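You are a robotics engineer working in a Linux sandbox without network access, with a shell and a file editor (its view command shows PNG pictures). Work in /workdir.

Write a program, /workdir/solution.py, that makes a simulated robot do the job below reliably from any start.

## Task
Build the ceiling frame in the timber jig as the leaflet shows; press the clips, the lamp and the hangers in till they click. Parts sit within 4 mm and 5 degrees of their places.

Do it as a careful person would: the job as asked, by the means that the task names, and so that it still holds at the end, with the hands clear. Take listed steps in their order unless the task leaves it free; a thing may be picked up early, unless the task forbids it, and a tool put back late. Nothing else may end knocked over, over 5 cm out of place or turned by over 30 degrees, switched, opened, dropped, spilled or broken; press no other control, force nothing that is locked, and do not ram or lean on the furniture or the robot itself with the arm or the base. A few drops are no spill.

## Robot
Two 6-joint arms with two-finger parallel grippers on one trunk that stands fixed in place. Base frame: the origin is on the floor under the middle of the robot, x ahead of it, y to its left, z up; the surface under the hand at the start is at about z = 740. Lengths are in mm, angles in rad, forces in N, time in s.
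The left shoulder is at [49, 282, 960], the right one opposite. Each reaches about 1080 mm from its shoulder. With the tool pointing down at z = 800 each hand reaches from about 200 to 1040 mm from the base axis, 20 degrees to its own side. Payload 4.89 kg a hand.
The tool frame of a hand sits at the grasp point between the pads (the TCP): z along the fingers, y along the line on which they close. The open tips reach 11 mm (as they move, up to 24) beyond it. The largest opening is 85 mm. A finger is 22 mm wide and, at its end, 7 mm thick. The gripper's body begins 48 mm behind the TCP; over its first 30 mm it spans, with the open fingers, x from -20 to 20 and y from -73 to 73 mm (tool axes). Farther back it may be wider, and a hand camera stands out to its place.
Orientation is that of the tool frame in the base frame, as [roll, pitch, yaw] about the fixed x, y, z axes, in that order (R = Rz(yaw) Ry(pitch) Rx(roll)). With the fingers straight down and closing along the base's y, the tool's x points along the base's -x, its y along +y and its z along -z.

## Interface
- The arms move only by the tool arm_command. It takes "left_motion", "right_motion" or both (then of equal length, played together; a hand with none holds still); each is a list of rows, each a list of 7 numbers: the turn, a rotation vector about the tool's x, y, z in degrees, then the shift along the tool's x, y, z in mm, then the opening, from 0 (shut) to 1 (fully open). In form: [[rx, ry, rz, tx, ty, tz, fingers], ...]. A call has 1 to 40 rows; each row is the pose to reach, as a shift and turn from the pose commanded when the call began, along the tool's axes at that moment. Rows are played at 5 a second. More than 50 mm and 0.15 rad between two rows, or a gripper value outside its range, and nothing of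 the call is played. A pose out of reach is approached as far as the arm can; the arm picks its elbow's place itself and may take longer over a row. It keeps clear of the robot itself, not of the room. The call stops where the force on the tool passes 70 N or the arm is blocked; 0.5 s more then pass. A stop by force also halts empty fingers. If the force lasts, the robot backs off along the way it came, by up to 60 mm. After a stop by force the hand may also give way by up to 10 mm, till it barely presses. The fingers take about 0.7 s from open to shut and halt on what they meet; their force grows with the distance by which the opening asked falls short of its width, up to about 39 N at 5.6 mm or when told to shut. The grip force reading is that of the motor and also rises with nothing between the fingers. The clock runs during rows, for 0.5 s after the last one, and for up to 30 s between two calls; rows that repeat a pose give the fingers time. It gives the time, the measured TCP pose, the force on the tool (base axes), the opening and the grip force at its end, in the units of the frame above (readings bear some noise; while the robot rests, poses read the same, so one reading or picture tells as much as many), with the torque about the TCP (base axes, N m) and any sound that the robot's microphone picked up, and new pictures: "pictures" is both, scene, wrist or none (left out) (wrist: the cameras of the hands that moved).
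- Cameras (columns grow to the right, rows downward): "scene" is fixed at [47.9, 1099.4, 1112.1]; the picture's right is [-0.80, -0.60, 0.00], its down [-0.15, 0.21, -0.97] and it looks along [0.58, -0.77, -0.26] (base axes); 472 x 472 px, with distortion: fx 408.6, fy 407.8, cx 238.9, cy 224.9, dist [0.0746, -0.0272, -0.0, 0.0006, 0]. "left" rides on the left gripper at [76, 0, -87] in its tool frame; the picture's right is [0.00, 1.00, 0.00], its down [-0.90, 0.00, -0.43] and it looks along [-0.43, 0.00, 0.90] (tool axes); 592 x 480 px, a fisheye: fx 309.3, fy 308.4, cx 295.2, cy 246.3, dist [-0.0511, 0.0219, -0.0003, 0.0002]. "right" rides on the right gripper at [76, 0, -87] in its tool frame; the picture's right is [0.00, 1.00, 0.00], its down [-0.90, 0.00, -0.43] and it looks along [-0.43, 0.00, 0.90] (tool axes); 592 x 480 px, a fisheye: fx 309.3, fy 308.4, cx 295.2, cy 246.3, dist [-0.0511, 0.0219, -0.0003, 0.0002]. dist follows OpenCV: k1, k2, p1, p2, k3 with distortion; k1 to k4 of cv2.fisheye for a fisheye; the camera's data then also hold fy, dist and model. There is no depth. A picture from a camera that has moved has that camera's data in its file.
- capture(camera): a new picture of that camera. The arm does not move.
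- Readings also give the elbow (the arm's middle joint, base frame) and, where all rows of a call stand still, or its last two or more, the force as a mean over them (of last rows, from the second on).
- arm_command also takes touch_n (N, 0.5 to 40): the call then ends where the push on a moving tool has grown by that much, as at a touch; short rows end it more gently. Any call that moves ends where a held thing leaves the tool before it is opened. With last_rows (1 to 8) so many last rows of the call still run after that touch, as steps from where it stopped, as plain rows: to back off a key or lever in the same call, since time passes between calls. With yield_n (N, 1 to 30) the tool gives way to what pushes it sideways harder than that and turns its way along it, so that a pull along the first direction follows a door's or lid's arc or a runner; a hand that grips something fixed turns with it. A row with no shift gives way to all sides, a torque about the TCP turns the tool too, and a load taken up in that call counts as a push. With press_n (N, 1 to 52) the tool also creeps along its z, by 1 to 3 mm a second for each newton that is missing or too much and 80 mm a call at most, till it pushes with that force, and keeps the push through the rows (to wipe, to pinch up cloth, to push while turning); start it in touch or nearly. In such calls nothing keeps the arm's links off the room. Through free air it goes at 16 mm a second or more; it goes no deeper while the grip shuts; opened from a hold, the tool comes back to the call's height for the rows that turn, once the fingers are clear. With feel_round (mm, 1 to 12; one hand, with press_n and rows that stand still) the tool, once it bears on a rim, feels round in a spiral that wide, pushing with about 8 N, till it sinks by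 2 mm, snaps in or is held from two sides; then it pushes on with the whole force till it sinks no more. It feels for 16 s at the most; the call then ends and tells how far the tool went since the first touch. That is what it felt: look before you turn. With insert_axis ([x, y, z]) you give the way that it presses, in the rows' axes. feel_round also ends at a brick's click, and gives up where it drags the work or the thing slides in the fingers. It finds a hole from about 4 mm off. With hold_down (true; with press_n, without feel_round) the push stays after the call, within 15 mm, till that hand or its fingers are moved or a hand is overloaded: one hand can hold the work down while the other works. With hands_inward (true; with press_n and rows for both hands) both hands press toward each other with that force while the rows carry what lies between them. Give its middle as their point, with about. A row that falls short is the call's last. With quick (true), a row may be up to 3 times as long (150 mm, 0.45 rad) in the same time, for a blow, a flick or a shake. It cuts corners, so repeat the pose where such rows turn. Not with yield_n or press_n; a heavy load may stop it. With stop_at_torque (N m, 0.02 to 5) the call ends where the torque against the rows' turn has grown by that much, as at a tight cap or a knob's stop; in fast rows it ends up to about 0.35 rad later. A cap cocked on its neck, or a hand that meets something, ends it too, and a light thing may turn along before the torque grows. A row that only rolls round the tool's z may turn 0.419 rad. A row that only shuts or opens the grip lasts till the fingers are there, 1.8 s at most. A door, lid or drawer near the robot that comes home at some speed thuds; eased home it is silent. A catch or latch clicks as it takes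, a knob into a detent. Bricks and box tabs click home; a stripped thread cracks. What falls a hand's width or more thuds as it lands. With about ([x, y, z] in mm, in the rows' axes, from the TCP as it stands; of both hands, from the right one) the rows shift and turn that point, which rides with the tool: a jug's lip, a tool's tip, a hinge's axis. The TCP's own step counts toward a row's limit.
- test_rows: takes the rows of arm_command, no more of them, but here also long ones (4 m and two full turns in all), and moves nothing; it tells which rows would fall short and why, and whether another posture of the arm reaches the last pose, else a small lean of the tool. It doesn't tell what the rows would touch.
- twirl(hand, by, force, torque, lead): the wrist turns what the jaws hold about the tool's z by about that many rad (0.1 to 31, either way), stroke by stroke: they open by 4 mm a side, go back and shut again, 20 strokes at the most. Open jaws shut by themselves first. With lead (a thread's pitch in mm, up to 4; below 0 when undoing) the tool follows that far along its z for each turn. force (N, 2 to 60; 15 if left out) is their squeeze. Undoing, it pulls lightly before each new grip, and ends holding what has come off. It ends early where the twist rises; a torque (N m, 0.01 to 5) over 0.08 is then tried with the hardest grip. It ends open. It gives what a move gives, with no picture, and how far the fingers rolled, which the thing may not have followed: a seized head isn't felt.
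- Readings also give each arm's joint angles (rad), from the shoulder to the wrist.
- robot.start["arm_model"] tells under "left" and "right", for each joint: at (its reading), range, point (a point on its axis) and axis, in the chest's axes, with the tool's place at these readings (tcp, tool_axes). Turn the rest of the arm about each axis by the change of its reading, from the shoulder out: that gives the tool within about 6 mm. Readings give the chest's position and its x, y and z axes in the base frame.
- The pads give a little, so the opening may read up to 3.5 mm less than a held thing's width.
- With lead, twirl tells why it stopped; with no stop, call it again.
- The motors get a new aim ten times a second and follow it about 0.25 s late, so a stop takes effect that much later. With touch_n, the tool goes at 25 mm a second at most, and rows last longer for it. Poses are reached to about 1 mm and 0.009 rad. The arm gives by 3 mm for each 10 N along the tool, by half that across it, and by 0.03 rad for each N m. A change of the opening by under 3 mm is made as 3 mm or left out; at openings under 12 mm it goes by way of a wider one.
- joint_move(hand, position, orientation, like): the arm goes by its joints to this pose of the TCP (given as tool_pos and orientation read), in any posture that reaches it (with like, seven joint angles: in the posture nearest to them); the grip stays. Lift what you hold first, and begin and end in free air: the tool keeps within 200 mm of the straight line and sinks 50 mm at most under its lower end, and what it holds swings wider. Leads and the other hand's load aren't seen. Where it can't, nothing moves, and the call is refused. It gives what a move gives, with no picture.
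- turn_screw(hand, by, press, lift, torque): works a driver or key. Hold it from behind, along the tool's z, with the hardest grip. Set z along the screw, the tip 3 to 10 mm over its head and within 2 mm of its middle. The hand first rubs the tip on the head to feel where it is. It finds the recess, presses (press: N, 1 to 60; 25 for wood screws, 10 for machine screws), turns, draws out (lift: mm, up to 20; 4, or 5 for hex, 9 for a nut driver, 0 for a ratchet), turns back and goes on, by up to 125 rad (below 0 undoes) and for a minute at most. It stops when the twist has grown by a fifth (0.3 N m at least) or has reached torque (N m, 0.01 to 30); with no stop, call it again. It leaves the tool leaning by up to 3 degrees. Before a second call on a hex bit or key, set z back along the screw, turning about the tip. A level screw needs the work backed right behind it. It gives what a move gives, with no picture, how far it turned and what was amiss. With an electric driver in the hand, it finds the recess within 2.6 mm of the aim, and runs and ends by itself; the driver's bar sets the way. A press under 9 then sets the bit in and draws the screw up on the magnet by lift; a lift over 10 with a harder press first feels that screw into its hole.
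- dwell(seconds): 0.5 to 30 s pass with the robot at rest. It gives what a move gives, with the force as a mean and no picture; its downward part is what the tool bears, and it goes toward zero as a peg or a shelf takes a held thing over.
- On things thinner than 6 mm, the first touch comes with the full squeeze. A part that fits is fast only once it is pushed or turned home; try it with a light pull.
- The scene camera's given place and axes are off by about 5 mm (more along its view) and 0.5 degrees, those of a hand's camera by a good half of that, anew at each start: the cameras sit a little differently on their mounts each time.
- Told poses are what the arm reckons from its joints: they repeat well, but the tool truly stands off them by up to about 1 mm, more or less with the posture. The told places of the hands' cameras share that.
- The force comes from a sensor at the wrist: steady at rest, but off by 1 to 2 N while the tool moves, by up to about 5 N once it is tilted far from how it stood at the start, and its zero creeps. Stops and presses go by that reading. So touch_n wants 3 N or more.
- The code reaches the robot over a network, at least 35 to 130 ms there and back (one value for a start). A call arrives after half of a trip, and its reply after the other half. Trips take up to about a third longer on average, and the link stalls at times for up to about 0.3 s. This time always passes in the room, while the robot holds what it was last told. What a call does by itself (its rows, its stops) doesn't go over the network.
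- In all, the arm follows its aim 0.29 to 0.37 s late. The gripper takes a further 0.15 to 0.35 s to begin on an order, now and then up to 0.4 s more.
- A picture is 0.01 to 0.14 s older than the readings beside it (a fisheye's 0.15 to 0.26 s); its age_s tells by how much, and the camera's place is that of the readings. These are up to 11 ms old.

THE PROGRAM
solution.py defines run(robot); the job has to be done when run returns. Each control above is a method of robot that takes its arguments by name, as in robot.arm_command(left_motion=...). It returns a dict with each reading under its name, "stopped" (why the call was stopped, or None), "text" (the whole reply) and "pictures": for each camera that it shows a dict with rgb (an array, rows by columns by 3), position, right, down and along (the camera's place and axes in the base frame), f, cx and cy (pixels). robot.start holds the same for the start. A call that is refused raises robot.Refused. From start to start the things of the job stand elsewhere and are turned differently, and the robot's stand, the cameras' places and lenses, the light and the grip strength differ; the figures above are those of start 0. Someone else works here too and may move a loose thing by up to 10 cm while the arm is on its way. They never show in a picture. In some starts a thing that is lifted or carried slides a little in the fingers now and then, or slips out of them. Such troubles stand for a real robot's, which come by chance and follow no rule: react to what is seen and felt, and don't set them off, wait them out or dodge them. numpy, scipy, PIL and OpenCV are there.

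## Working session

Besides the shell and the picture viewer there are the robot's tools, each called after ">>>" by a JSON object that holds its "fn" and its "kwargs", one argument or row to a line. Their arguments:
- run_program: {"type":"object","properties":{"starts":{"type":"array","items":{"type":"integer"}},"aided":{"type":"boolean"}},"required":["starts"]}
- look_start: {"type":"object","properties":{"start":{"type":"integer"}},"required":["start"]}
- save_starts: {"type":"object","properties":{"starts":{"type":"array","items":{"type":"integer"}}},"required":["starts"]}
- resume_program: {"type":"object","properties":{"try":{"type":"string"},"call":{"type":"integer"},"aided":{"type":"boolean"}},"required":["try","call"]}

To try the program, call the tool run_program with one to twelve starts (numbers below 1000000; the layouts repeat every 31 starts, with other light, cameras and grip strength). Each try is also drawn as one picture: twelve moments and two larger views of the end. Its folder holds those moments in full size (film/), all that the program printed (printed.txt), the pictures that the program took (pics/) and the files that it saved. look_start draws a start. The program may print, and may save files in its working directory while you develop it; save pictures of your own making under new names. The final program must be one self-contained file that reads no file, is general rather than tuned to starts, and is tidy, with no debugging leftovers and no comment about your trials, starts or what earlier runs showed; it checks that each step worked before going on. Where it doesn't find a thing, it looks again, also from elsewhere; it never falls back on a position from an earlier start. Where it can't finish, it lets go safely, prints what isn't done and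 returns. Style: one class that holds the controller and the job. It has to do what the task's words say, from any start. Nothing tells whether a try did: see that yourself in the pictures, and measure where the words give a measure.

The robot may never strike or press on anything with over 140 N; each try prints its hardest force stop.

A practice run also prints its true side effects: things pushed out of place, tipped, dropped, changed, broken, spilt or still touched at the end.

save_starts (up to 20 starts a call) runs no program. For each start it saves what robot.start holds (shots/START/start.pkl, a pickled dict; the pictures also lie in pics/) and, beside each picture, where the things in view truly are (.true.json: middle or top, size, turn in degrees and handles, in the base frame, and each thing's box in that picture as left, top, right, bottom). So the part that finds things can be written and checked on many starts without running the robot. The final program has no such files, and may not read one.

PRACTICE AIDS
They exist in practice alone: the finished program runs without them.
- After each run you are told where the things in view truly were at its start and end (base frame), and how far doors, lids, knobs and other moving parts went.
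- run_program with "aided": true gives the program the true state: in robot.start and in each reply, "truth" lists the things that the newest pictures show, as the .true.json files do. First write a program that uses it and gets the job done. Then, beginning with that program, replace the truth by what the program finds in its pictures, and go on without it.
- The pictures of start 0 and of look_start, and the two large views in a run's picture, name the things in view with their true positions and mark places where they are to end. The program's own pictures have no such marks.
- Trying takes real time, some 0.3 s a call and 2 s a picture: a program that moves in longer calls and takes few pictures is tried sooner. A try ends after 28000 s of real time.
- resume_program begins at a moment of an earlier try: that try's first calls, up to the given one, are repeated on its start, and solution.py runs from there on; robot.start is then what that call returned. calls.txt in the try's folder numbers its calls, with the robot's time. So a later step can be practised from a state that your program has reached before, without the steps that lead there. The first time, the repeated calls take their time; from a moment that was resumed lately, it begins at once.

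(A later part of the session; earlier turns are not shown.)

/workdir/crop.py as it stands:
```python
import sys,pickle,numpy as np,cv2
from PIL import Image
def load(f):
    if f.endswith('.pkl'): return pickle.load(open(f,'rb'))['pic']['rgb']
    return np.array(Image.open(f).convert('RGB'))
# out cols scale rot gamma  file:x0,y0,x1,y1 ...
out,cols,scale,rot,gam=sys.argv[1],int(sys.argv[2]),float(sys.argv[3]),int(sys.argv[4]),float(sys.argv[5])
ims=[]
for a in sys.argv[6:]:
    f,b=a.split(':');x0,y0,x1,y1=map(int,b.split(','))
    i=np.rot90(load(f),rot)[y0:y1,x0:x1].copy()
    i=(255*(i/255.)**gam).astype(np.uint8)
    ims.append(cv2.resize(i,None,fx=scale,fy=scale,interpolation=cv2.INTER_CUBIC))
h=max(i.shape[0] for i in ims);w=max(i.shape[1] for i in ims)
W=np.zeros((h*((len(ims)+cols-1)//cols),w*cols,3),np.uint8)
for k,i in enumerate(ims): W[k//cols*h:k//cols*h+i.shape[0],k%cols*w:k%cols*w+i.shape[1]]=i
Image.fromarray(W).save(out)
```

View /workdir/v/a.png

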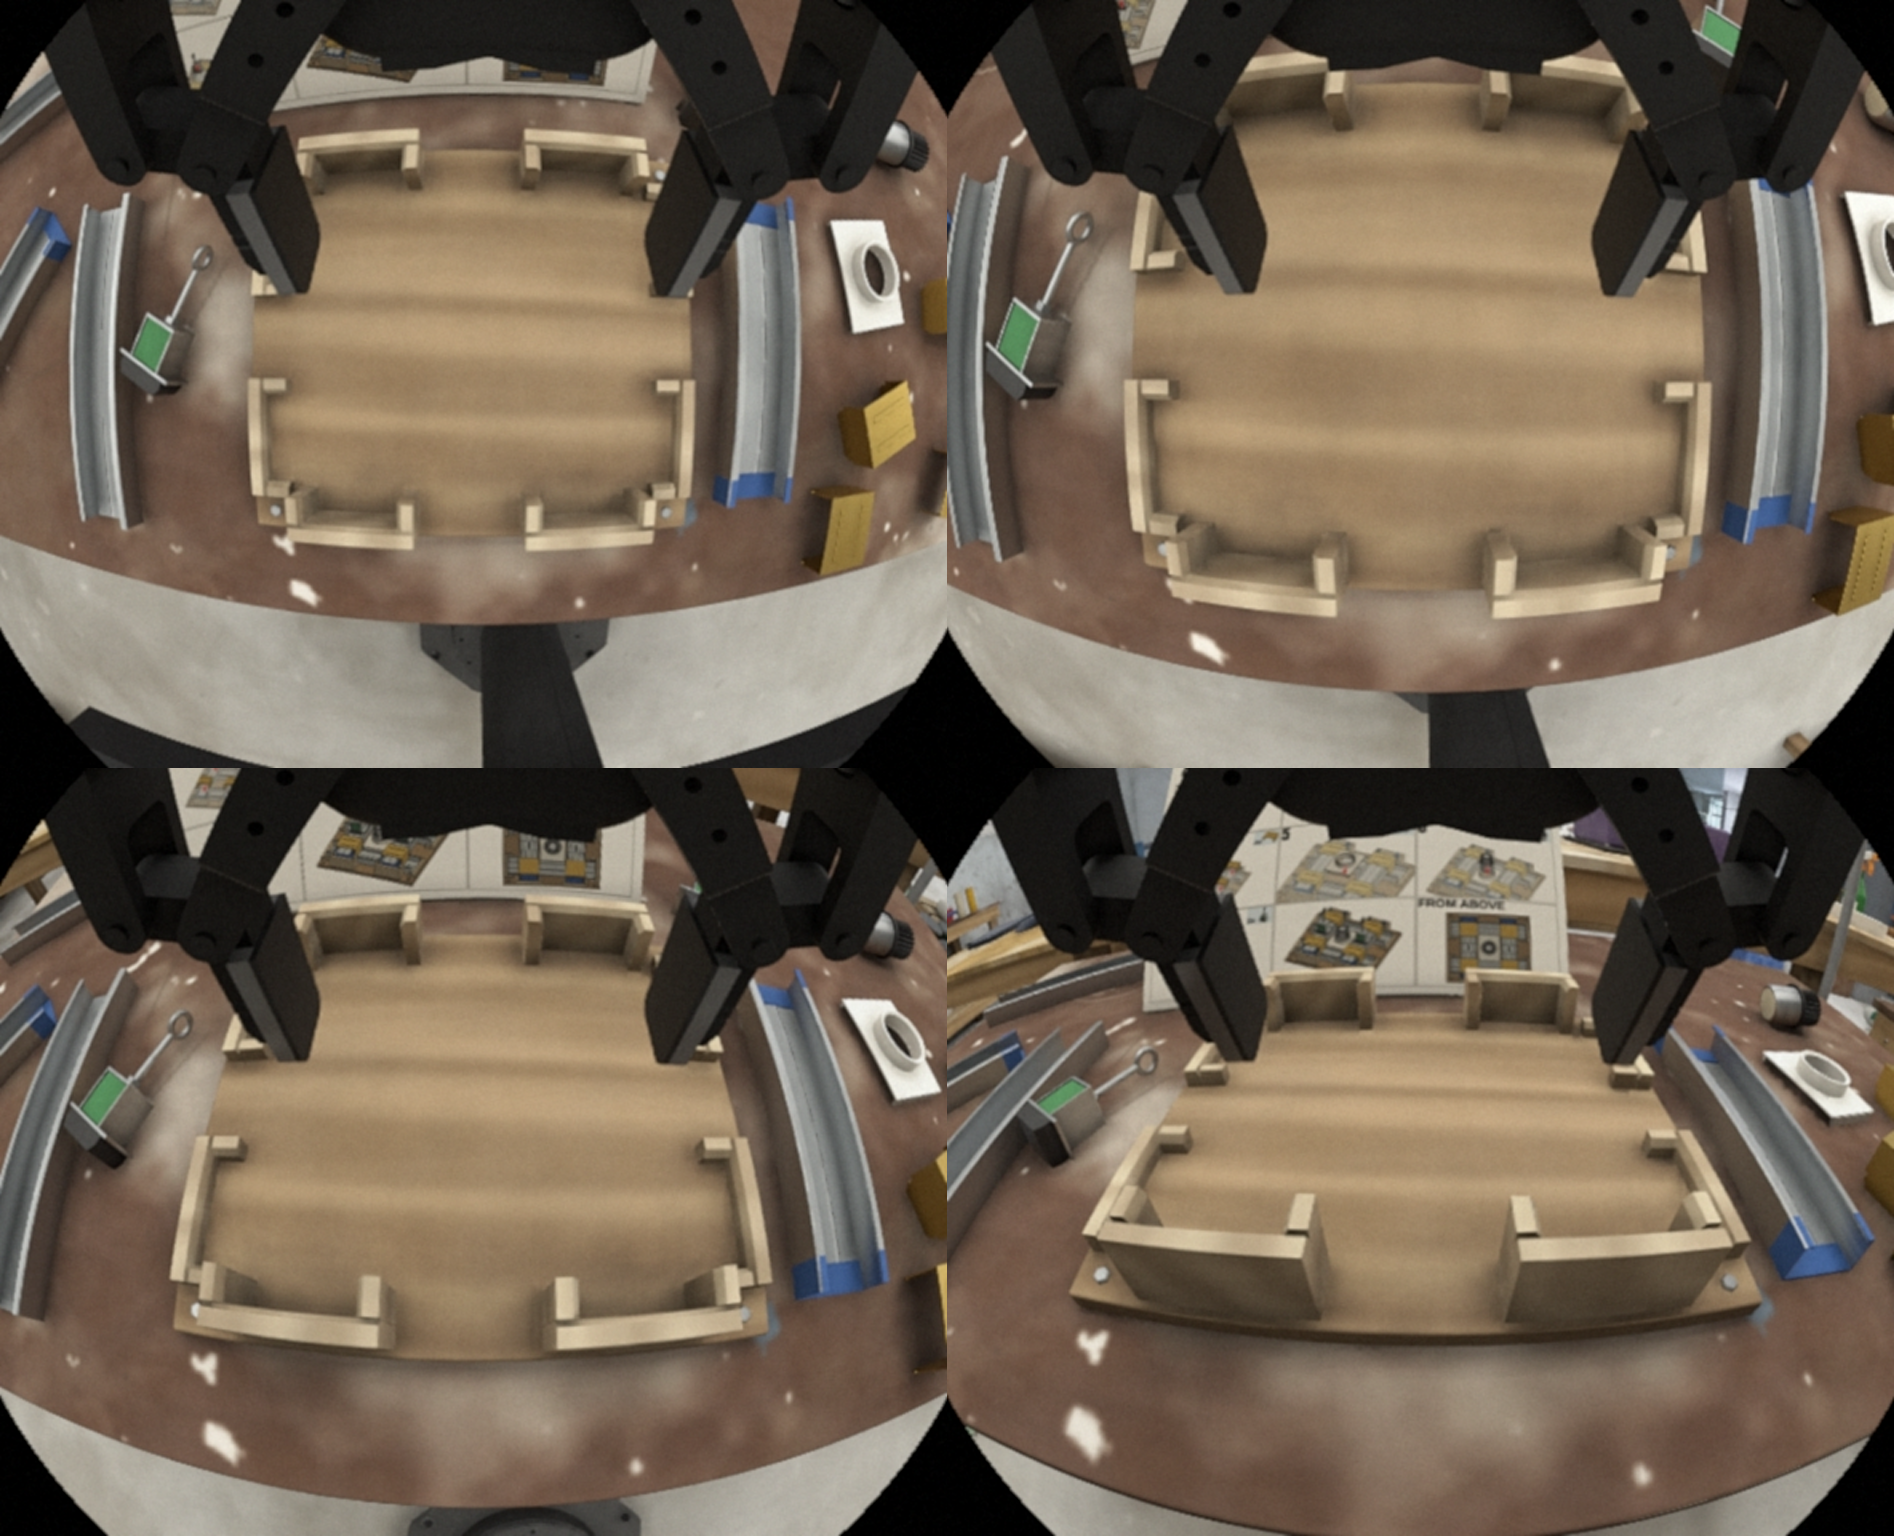

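View /workdir/v/b.png

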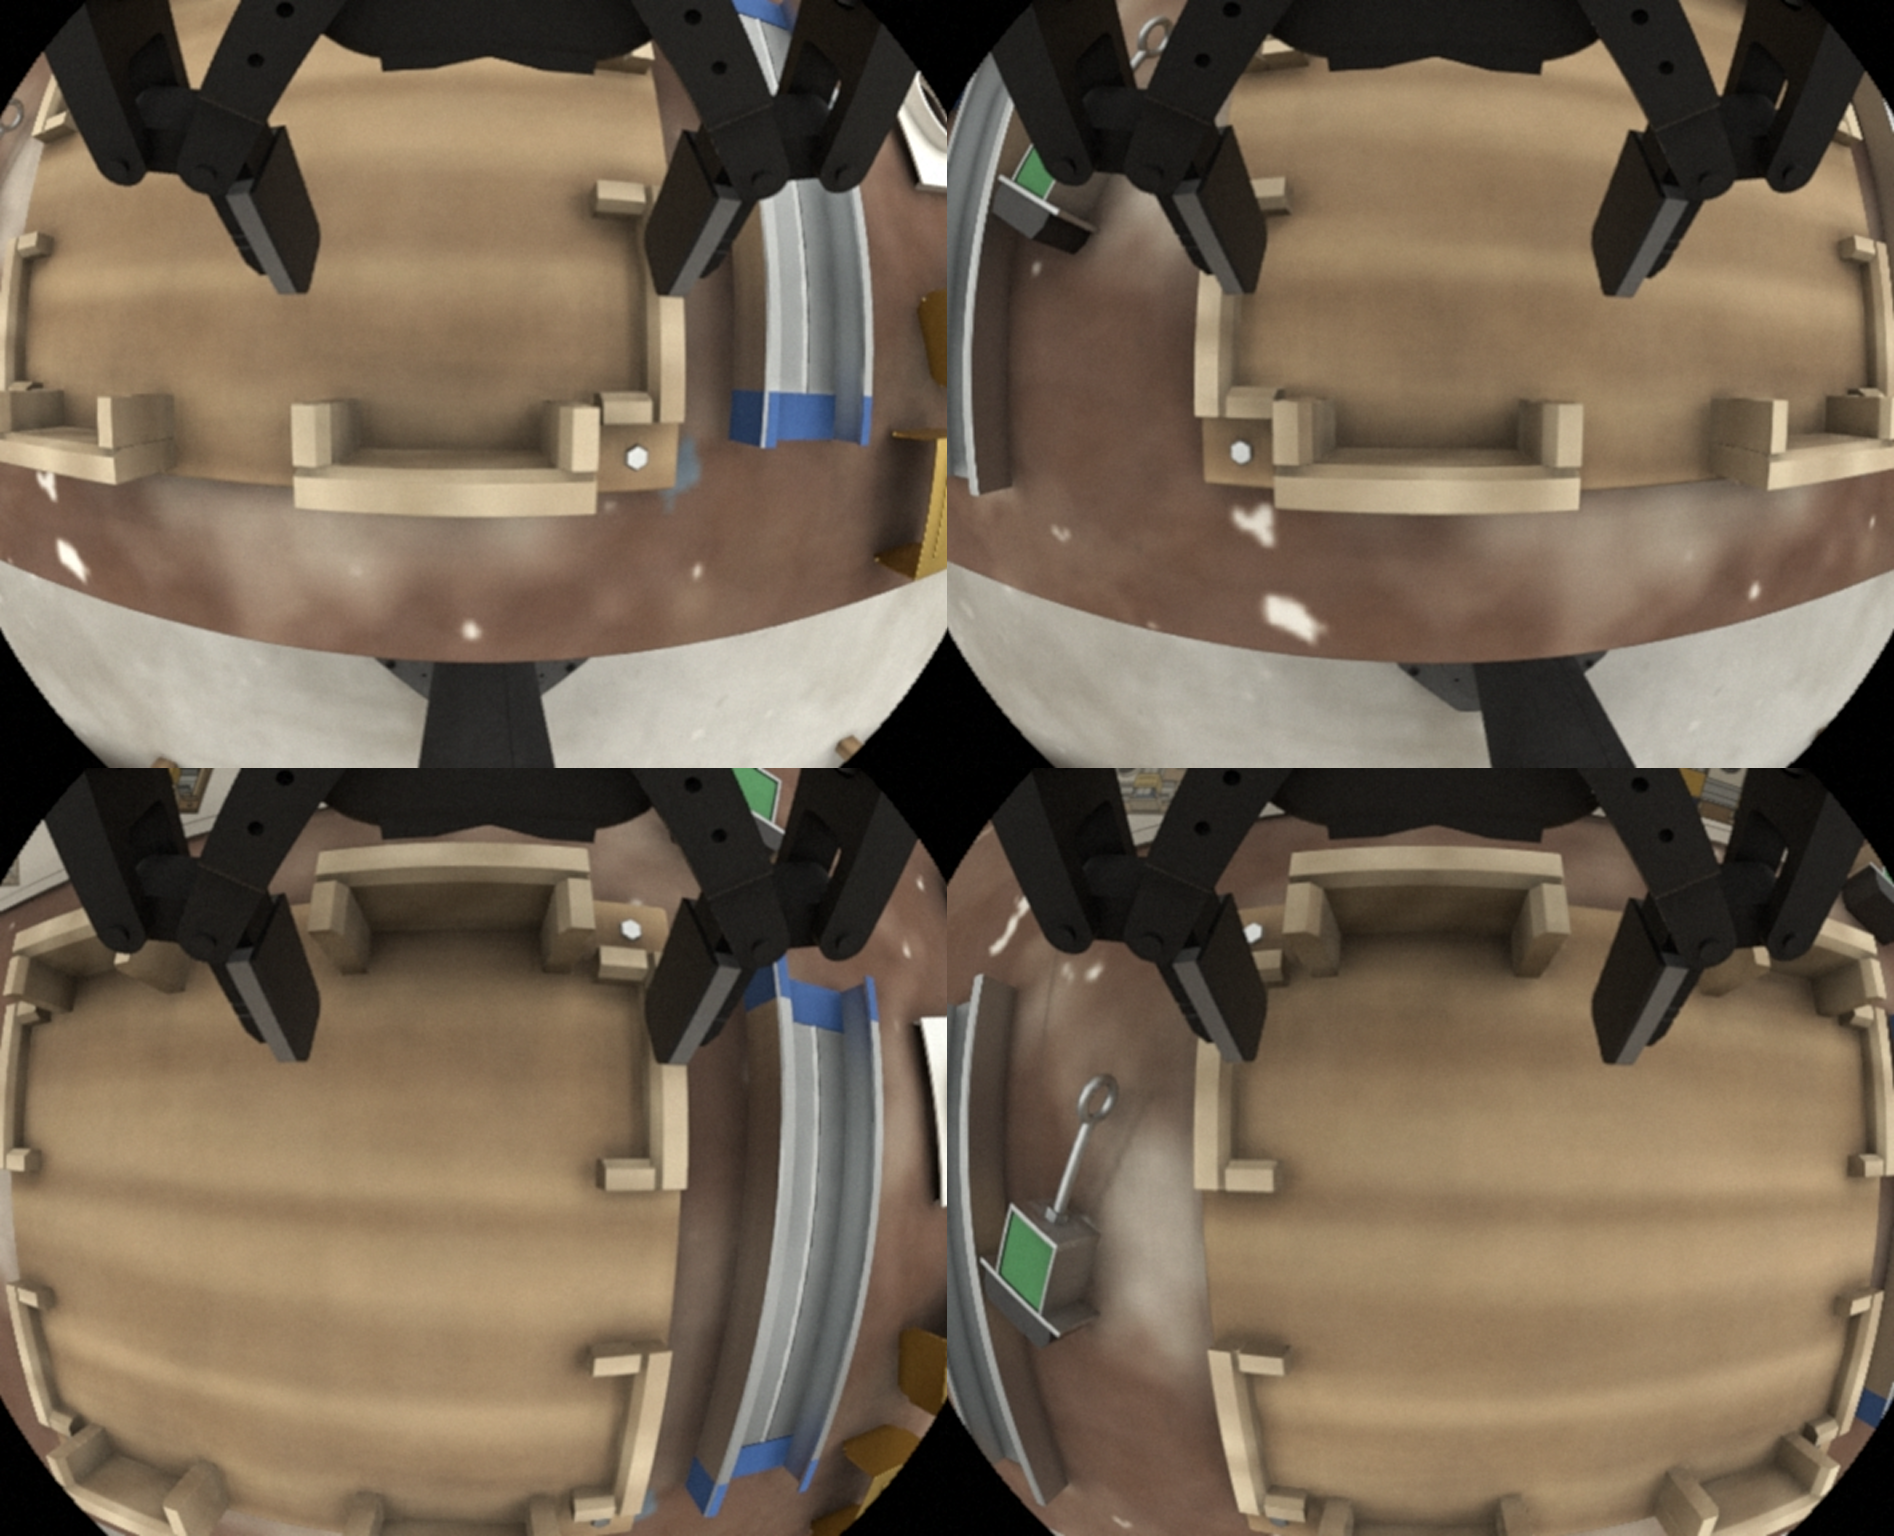

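```bash
cd /workdir; d=runs/005_start0; python3 crop.py v/a.png 4 1.8 2 0.7 $(for f in $d/snap0{08,09,10,11,13,14,15,16,17,18,19,20,21,22,23,24}*.pkl; do echo $f:165,120,425,350; done)
```

```text
(no output)
```

View /workdir/v/a.png

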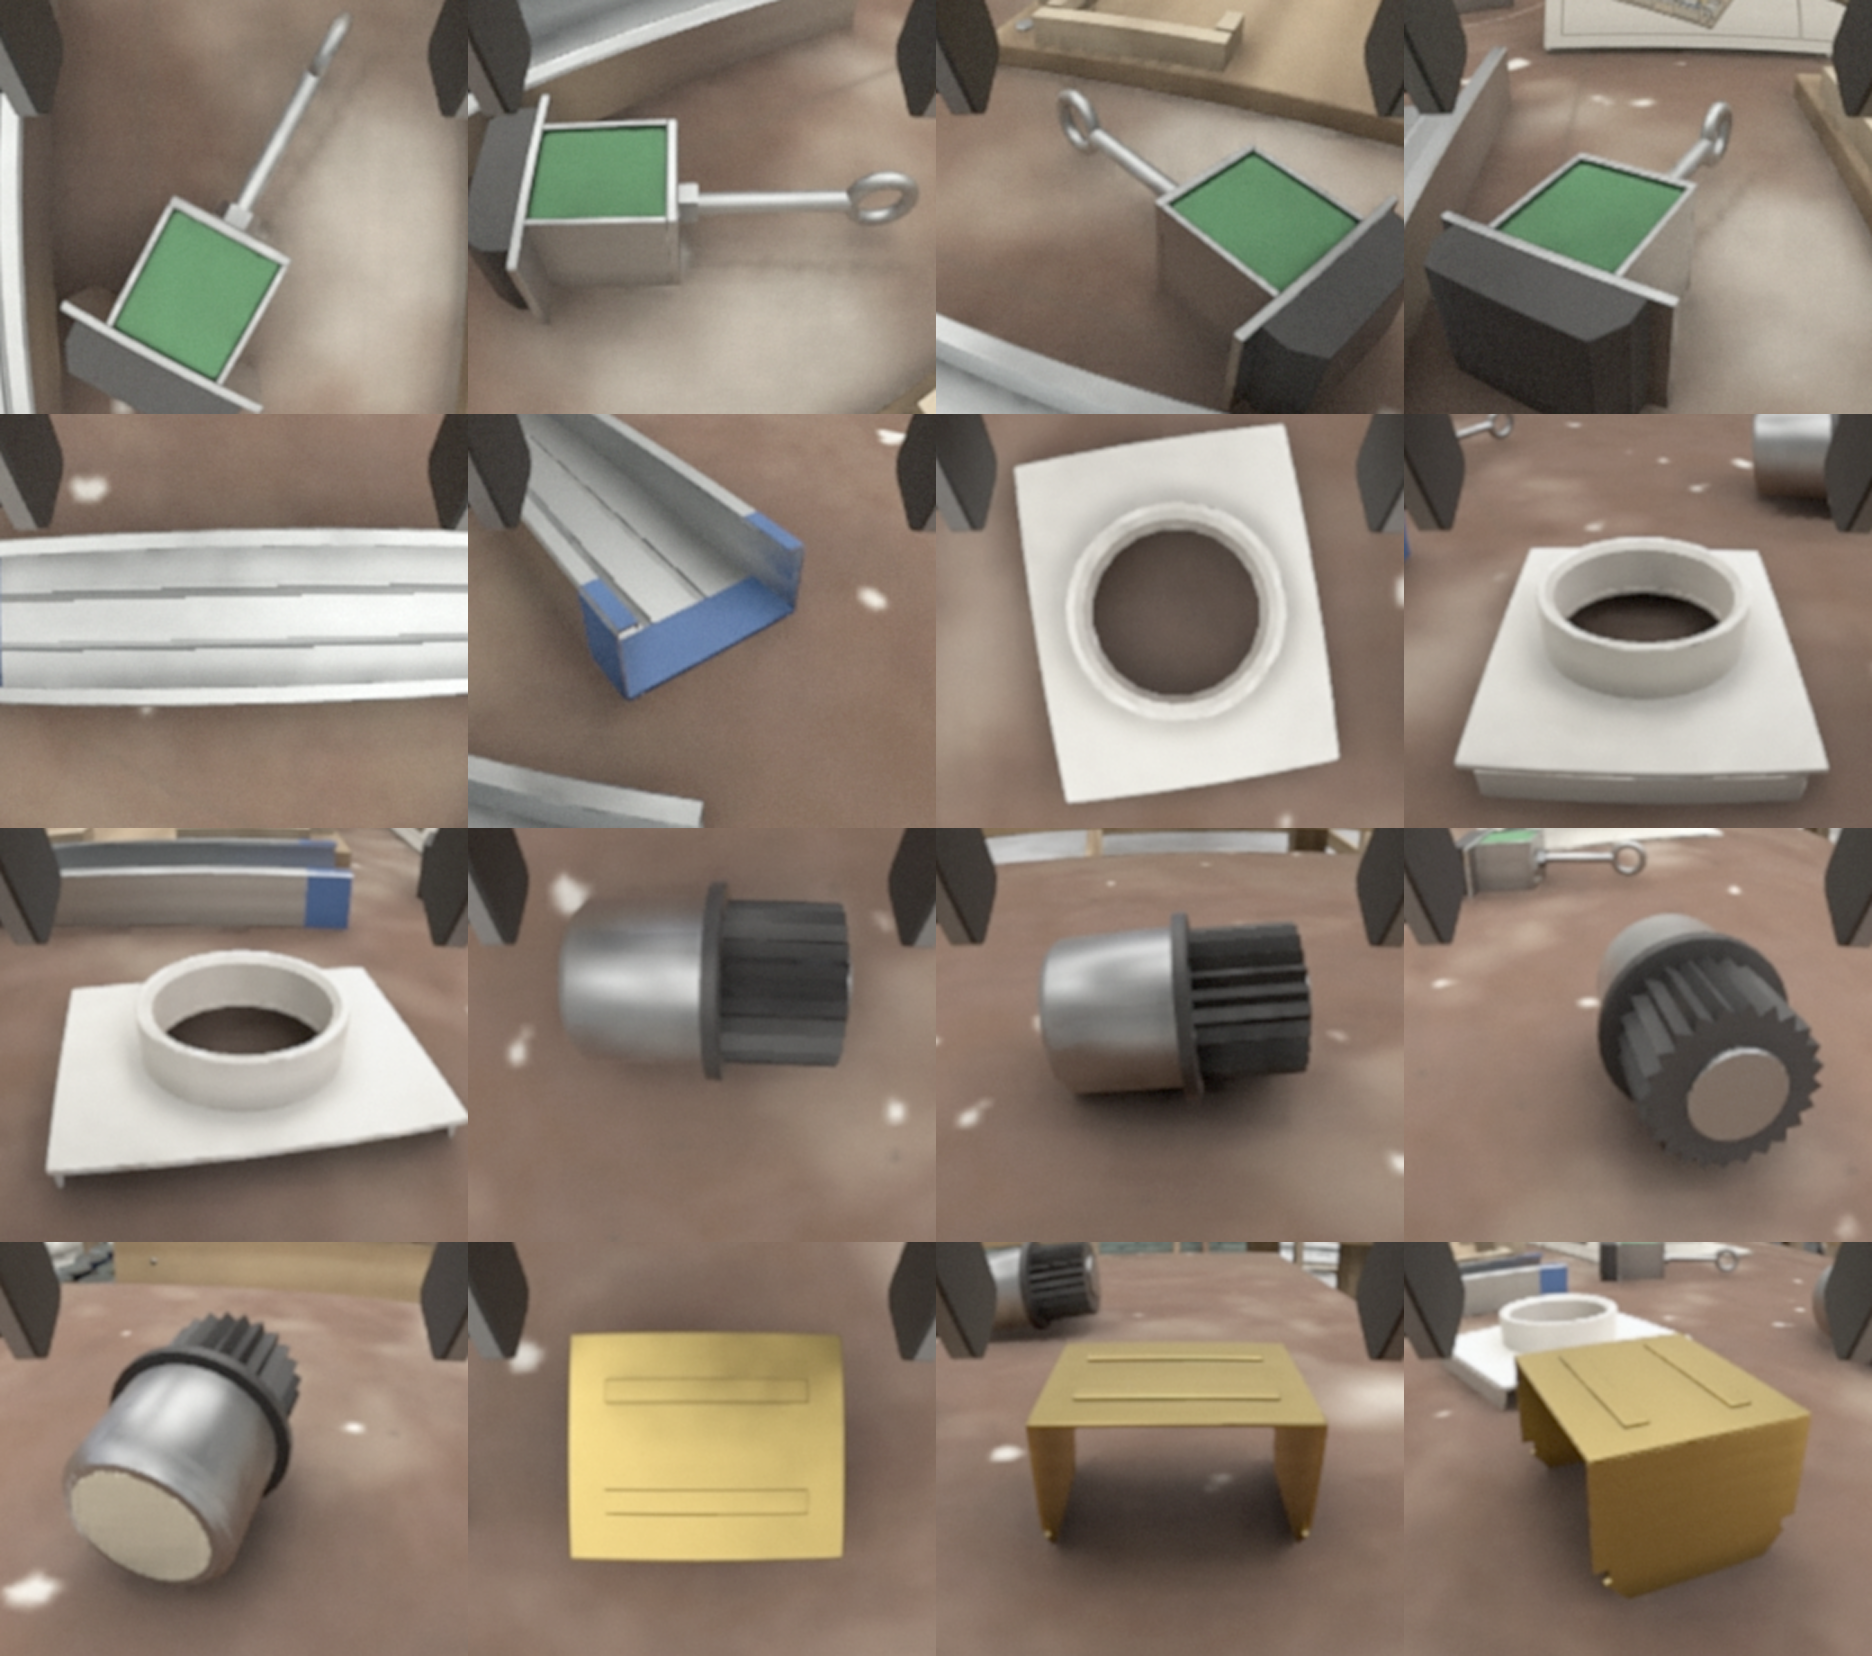

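```bash
cd /workdir; python3 -c "
import pickle,numpy as np
from scipy.spatial.transform import Rotation as Rot
np.set_printoptions(precision=2,suppress=True,linewidth=200)
def zero(m):
    P=np.array(m['point'],float);A=np.array(m['axis'],float);t=np.array(m['tcp']);T=np.array(m['tool_axes']).T
    for i in range(7):
        if i==2: continue
        R=Rot.from_rotvec(-m['at'][i]*A[i]/np.linalg.norm(A[i])).as_matrix();o=P[i].copy()
        P[i+1:]=(P[i+1:]-o)@R.T+o;A[i+1:]=A[i+1:]@R.T;t=R@(t-o)+o;T=R@T
    return P,A,t,T
for s in (0,16,22):
    st=pickle.load(open(f'shots/{s}/start.pkl','rb'))
    for h in ('left','right'):
        P,A,t,T=zero(st['arm_model'][h]);print(s,h,P.tolist().__repr__()[:0],P.ravel(),A.ravel(),t,T.ravel(),st['arm_model'][h]['range'] if s==22 else '')
for s in range(31):
    st=pickle.load(open(f'shots/{s}/start.pkl','rb'))
    print(s,[(p['f'],p['cx'],p['cy'],p['dist'][:2].tolist(),p['rgb'].shape[:2]) for k,p in st['pictures'].items() if k!='scene'], [(Rot.from_euler('xyz',st[h+'_orientation']).as_matrix().T@(st['pictures'][h]['position']-st[h+'_tool_pos'])) for h in('left','right')]) if s<6 else 0
"; d=runs/005_start0; ls $d/film; python3 crop.py v/a.png 3 4 0 0.7 shots/24/pics/000_scene.png:20,60,190,300 shots/10/pics/000_scene.png:40,0,210,240 shots/7/pics/000_scene.png:170,0,340,240
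```

```text
0 left  [ 60.   420.     0.    59.96 281.99   0.    59.96 281.99   0.    59.98 412.96 425.06  59.96 412.97 817.08  59.98 286.   817.08 159.97 185.99 817.04] [ 0.  0. -1. -0.  1.  0.  0.  0.  0. -0.  1. -0.  0. -1. -0.  1.  0.  0. -0.  1.  0.] [159.96  43.99 817.14] [-1.  0.  0. -0.  0. -1. -0. -1. -0.] 
0 right  [  60.   -420.      0.     60.01 -282.      0.     60.01 -282.      0.     59.99 -413.01  425.04   60.   -412.97  817.09   59.96 -286.05  817.09  160.   -186.05  817.17] [ 0.  0.  1. -0.  1.  0.  0.  0.  0. -0.  1.  0.  0. -1. -0. -1. -0.  0. -0.  1.  0.] [159.96 -43.95 817.19] [-1. -0. -0. -0. -0.  1. -0.  1.  0.] 
16 left  [ 60.   420.     0.    59.97 282.02   0.    59.97 282.02   0.    60.04 412.99 425.03  60.06 412.95 817.05  60.05 286.02 817.05 160.01 185.98 817.06] [ 0.  0. -1. -0.  1.  0.  0.  0.  0. -0.  1.  0.  0. -1. -0.  1.  0.  0. -0.  1. -0.] [160.01  43.98 817.08] [-1.  0.  0. -0. -0. -1. -0. -1.  0.] 
16 right  [  60.   -420.      0.     60.04 -282.03    0.     60.04 -282.03    0.     60.03 -413.05  424.96   59.97 -413.02  816.91   60.   -285.96  816.91  159.99 -185.95  816.88] [ 0.  0.  1.  0.  1.  0.  0.  0.  0.  0.  1. -0. -0. -1.  0. -1.  0. -0. -0.  1.  0.] [159.98 -43.95 816.89] [-1. -0. -0. -0. -0.  1. -0.  1.  0.] 
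22 left  [ 60.   420.     0.    60.03 281.98   0.    60.03 281.98   0.    60.05 412.99 425.02  60.13 412.95 817.03  60.12 285.96 817.03 160.15 185.99 817.02] [ 0.  0. -1. -0.  1.  0.  0.  0.  0. -0.  1. -0.  0. -1. -0.  1.  0. -0. -0.  1. -0.] [160.1   43.99 817.01] [-1. -0.  0. -0. -0. -1.  0. -1.  0.] [[-2.96706, 2.96706], [-1.65806, 1.95477], [0.0, 0.0], [0.03491, 2.86234], [-1.15192, 4.76475], [-2.96706, 2.96706], [-3.05433, 3.05433]]
22 right  [  60.   -420.      0.     60.01 -282.05    0.     60.01 -282.05    0.     60.06 -413.03  424.99   60.03 -413.05  816.93   60.02 -286.06  816.93  160.04 -186.08  816.94] [ 0.  0.  1. -0.  1.  0.  0.  0.  0. -0.  1. -0.  0. -1. -0. -1. -0.  0. -0.  1.  0.] [160.1  -43.98 817.03] [-1.  0. -0. -0. -0.  1.  0.  1.  0.] [[-2.96706, 2.96706], [-1.65806, 1.95477], [0.0, 0.0], [0.03491, 2.86234], [-1.15192, 4.76475], [-2.96706, 2.96706], [-3.05433, 3.05433]]
0 [(309.3, 295.2, 246.3, [-0.0511, 0.0219], (480, 592)), (309.3, 295.2, 246.3, [-0.0511, 0.0219], (480, 592))] [array([ 75.5,   1.2, -86.5]), array([ 75.63,  -0.61, -85.95])]
1 [(309.3, 295.2, 246.3, [-0.0511, 0.0219], (480, 592)), (309.3, 295.2, 246.3, [-0.0511, 0.0219], (480, 592))] [array([ 75.4 ,  -1.21, -86.5 ]), array([ 77. ,  -0.5, -85.9])]
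2 [(309.3, 295.2, 246.3, [-0.0511, 0.0219], (480, 592)), (309.3, 295.2, 246.3, [-0.0511, 0.0219], (480, 592))] [array([ 74.9 ,  -0.27, -86.6 ]), array([ 76.8 ,  -1.15, -85.8 ])]
3 [(309.3, 295.2, 246.3, [-0.0511, 0.0219], (480, 592)), (309.3, 295.2, 246.3, [-0.0511, 0.0219], (480, 592))] [array([ 74.4 ,   0.39, -86.2 ]), array([ 76.5 ,  -1.59, -85.8 ])]
4 [(309.3, 295.2, 246.3, [-0.0511, 0.0219], (480, 592)), (309.3, 295.2, 246.3, [-0.0511, 0.0219], (480, 592))] [array([ 77.1 ,   1.13, -86.4 ]), array([ 75.37,   0.32, -85.75])]
5 [(309.3, 295.2, 246.3, [-0.0511, 0.0219], (480, 592)), (309.3, 295.2, 246.3, [-0.0511, 0.0219], (480, 592))] [array([ 77.71,   1.1 , -86.48]), array([ 75.13,   0.75, -85.55])]
00_0s.png
01_7s.png
02_13s.png
03_20s.png
04_28s.png
05_36s.png
06_48s.png
07_56s.png
08_62s.png
09_67s.png
10_74s.png
11_77s.png
```

View /workdir/v/a.png

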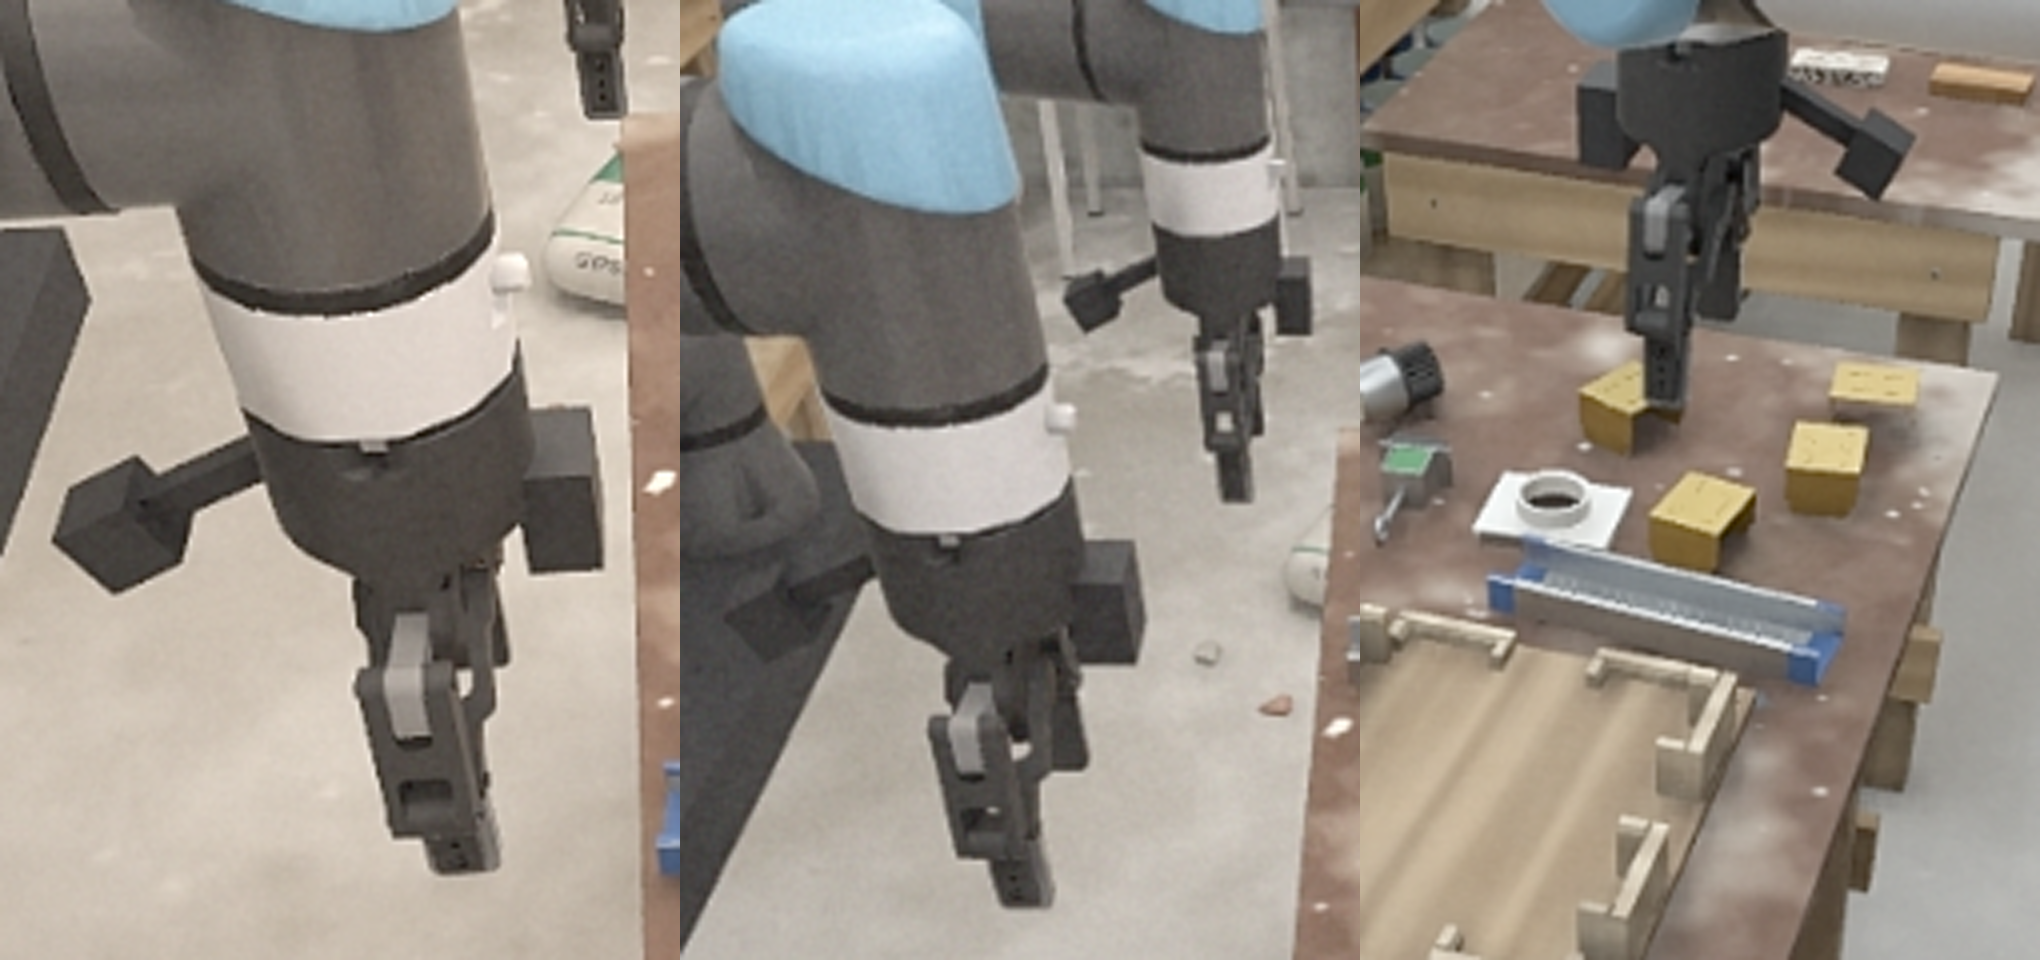

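```bash
cd /workdir; cat > geo.py <<'E'
import numpy as np,cv2,pickle,glob
from scipy.spatial.transform import Rotation as Rot
from scipy.optimize import least_squares
from PIL import Image
np.set_printoptions(precision=2,suppress=True,linewidth=200)
def camR(p): return np.array([p['right'],p['down'],p['along']]).T
def proj(p,P,pos=None,R=None):
    pos=p['position'] if pos is None else pos; R=camR(p) if R is None else R
    d=(np.asarray(P,float)-pos)@R; r=np.hypot(d[...,0],d[...,1])+1e-9; t=np.arctan2(r,d[...,2]); k=p['dist']; t2=t*t
    s=t*(1+t2*(k[0]+t2*(k[1]+t2*(k[2]+t2*k[3]))))/r
    return np.stack([p['cx']+p['f']*s*d[...,0],p['cy']+p['fy']*s*d[...,1]],-1)
def ray(p,uv,R=None):
    R=camR(p) if R is None else R
    uv=np.asarray(uv,float);x=(uv[...,0]-p['cx'])/p['f'];y=(uv[...,1]-p['cy'])/p['fy'];td=np.hypot(x,y)+1e-9;t=td.copy();k=p['dist']
    for _ in range(8):
        t2=t*t;t=td/(1+t2*(k[0]+t2*(k[1]+t2*(k[2]+t2*k[3]))))
    return np.stack([np.sin(t)*x/td,np.sin(t)*y/td,np.cos(t)],-1)@R.T
def ortho(p,o,ex,ey,w,h,res,pos=None,R=None):
    u,v=np.meshgrid((np.arange(int(w*res))+.5)/res-w/2,(np.arange(int(h*res))+.5)/res-h/2)
    P=np.asarray(o)+u[...,None]*np.asarray(ex)+v[...,None]*np.asarray(ey)
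    uv=proj(p,P,pos,R).astype(np.float32)
    return cv2.remap(p['rgb'],uv[...,0],uv[...,1],cv2.INTER_CUBIC)
def load(pat): return [pickle.load(open(f,'rb')) for f in sorted(glob.glob(pat))]
E
cat > t1.py <<'E'
from geo import *
S=load('runs/005_start0/snap00[0-7]*.pkl')+load('runs/004_start0/snap0*.pkl')
obs=[]
for i,s in enumerate(S):
    p=s['pic'];im=p['rgb'].astype(float)
    m=((im[...,2]>0.9*im[...,0])&(im[...,2]>130)).astype(np.uint8)
    n,l,st,c=cv2.connectedComponentsWithStats(m)
    for k in range(1,n):
        if not 12<st[k,4]<400: continue
        r=ray(p,c[k]);P=p['position']+r*(755-p['position'][2])/r[2]
        for j,b in enumerate([(450,-50),(450,240),(690,-50),(690,240)]):
            if np.hypot(*(P[:2]-b))<20 and r[2]<0: print(i,j,P,st[k,4],c[k]);obs.append((i,j,c[k]))
E
python3 t1.py
```

```text
0 0 [459.27 -41.99 755.  ] 19 [175.16 159.16]
0 1 [460.78 239.02 755.  ] 20 [419.05 160.5 ]
0 2 [707.72 -42.89 755.  ] 22 [178.82 369.82]
1 0 [459.57 -42.84 755.  ] 16 [139.31 133.94]
1 1 [461.52 241.29 755.  ] 15 [456.93 136.33]
2 0 [458.91 -42.1  755.  ] 23 [125.65 138.35]
2 1 [460.98 241.64 755.  ] 22 [469.64 141.27]
3 0 [461.03 -41.59 755.  ] 126 [193.46 193.32]
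4 1 [435.15 233.74 755.  ] 13 [396.15 151.69]
4 1 [461.55 239.61 755.  ] 119 [407.95 196.82]
7 0 [458.31 -40.56 755.  ] 35 [102.2  158.66]
7 1 [460.05 239.56 755.  ] 43 [494.84 163.09]
8 3 [706.27 239.74 755.  ] 50 [375.5   17.12]
15 3 [707.17 239.61 755.  ] 168 [136.43  24.46]
16 3 [707.64 239.99 755.  ] 189 [444.19  25.21]
17 2 [706.94 -40.68 755.  ] 137 [120.74  28.47]
18 0 [458.   -41.32 755.  ] 25 [145.64  40.24]
18 1 [459.42 240.31 755.  ] 27 [439.63  40.78]
18 2 [706.33 -42.55 755.  ] 13 [166.38 269.38]
18 3 [708.19 237.66 755.  ] 17 [416.06 270.59]
```

```bash
cd /workdir; cat >> t1.py <<'E'
obs=[o for o in obs if not(o[0]==4 and o[2][1]<160) and not (o[0]==1 and o[1]==1)]
for i,j,guess in((5,2,(197,378)),(6,3,(400,377))):
    im=S[i]['pic']['rgb'].astype(float);m=((im[...,2]>0.9*im[...,0])&(im[...,2]>130)).astype(np.uint8)
    n,l,st,c=cv2.connectedComponentsWithStats(m);k=np.argmin(np.linalg.norm(c-guess,axis=1));print(c[k],st[k]);
    if i==5: obs.append((i,j,c[k]))
def cam(s,x):
    p=s['pic'];R=camR(p);return p['position']+R@x[:3],R@Rot.from_rotvec(x[3:6]/100).as_matrix()
def res(x):
    B=x[6:].reshape(4,3)
    return np.concatenate([proj(S[i]['pic'],B[j],*cam(S[i],x))-c for i,j,c in obs])
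x0=np.r_[np.zeros(6),459,-42,755,460,240,755,707,-42,755,707,240,755]
r=least_squares(res,x0,loss='soft_l1',f_scale=.5);print(r.x[:6],r.x[6:].reshape(4,3),r.fun.reshape(-1,2).T)
for s in S[:8]:
    p=s['pic'];t,T=s['pose'];print(T.T@(p['position']-t),(T.T@camR(p)).ravel()*100)
B=r.x[6:].reshape(4,3);o=B.mean(0);ey=(B[1]+B[3]-B[0]-B[2]);ey[2]=0;ey/=np.linalg.norm(ey);ex=np.cross(ey,[0,0,1]);print(o,ex)
pickle.dump((r.x[:6],o,ex,ey),open('cal0.pkl','wb'))
E
python3 t1.py | tail -22
```

```text
16 3 [707.64 239.99 755.  ] 189 [444.19  25.21]
17 2 [706.94 -40.68 755.  ] 137 [120.74  28.47]
18 0 [458.   -41.32 755.  ] 25 [145.64  40.24]
18 1 [459.42 240.31 755.  ] 27 [439.63  40.78]
18 2 [706.33 -42.55 755.  ] 13 [166.38 269.38]
18 3 [708.19 237.66 755.  ] 17 [416.06 270.59]
[197.04 378.55] [192 373  11  12  95]
[400.08 376.55] [395 371  11  11  85]
[-49.07  -0.81   3.2   -0.72   0.43  -0.51] [[462.24 -89.32 753.44]
 [462.08 190.4  753.7 ]
 [710.38 -90.13 752.01]
 [710.13 190.54 752.74]] [[-0.28  0.31 -0.12  0.39  0.22 -1.45  0.08 -0.01 -0.26 -0.05 -0.13 -0.03  0.    0.08 -0.23  0.43  0.16  0.23 -0.13]
 [-0.06 -0.01  0.19 -0.13  0.33 -0.39  0.1  -0.06 -0.11  0.2  -0.28  0.01  0.14 -0.06 -0.1   0.2   0.13 -0.03 -0.09]]
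[ 75.5    1.21 -86.51] [  0.04 -90.38 -42.8  100.     0.03   0.02  -0.01 -42.8   90.38]
[ 75.63   1.31 -86.78] [ -0.01 -90.36 -42.84 100.     0.    -0.03   0.02 -42.84  90.36]
[ 75.8    1.59 -86.29] [  0.08 -90.35 -42.86 100.     0.1   -0.03   0.07 -42.86  90.35]
[ 75.65   0.99 -86.74] [  0.11 -90.31 -42.95 100.     0.17  -0.1    0.17 -42.95  90.31]
[ 75.64   1.36 -86.95] [  0.04 -90.35 -42.86 100.     0.06  -0.     0.02 -42.86  90.34]
[ 75.96   1.11 -86.7 ] [  0.02 -90.35 -42.86 100.     0.05  -0.06   0.07 -42.86  90.35]
[ 75.46   1.16 -86.96] [  0.05 -90.37 -42.8  100.     0.08  -0.06   0.08 -42.8   90.37]
[ 75.85   1.16 -86.32] [  0.18 -90.39 -42.78 100.     0.12   0.16  -0.08 -42.78  90.39]
[586.21  50.37 752.97] [ 1.  0. -0.]
```

```bash
cd /workdir; sed -i 's/for i,j,c in obs\])/for i,j,c in obs]+[x[:6]\/np.array([3,3,3,.6,.6,.6])*.3])/' t1.py; cat >> t1.py <<'E'
ims=[]
for i,z,c in ((3,794,(-110,-90)),(5,794,(110,-90)),(3,764,(-75,-120)),(5,764,(75,-120))):
    oo=o+c[0]*ex+c[1]*ey;oo[2]=z
    im=ortho(S[i]['pic'],oo,-ey,-ex,130,130,6,*cam(S[i],r.x))
    for g in range(-200,200,10):
        u=int((65-(g-c[1]))*6);v=int((65-(g-c[0]))*6)
        cv2.line(im,(u,0),(u,14),(255,0,0),1);cv2.line(im,(0,v),(14,v),(255,0,0),1)
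        cv2.putText(im,str(g),(u-14,26),0,.4,(255,255,0));cv2.putText(im,str(g),(16,v+4),0,.4,(255,255,0))
        for g2 in range(-200,200,10): cv2.circle(im,(u,int((65-(g2-c[0]))*6)),1,(255,0,0),-1)
    ims.append(im)
Image.fromarray(np.vstack([np.hstack(ims[:2]),np.hstack(ims[2:])])).save('v/a.png')
E
python3 t1.py | tail -14 | head -5
```

```text
[-0.68 -0.52  3.3  -0.63  0.41 -0.45] [[462.21 -41.   753.33]
 [462.15 238.73 753.75]
 [710.38 -41.83 751.74]
 [710.35 239.03 752.83]] [[-0.29  0.34 -0.04  0.37  0.3  -1.55  0.05  0.05 -0.32 -0.02 -0.17 -0.06 -0.11 -0.01 -0.16  0.2   0.29  0.37 -0.11 -0.07  0.33  0.2 ]
 [-0.03 -0.1   0.22 -0.18  0.2  -0.62  0.09  0.05 -0.06  0.22 -0.08 -0.31  0.37 -0.03  0.02  0.15  0.01  0.03 -0.08 -0.05 -0.32 -0.22]]
```

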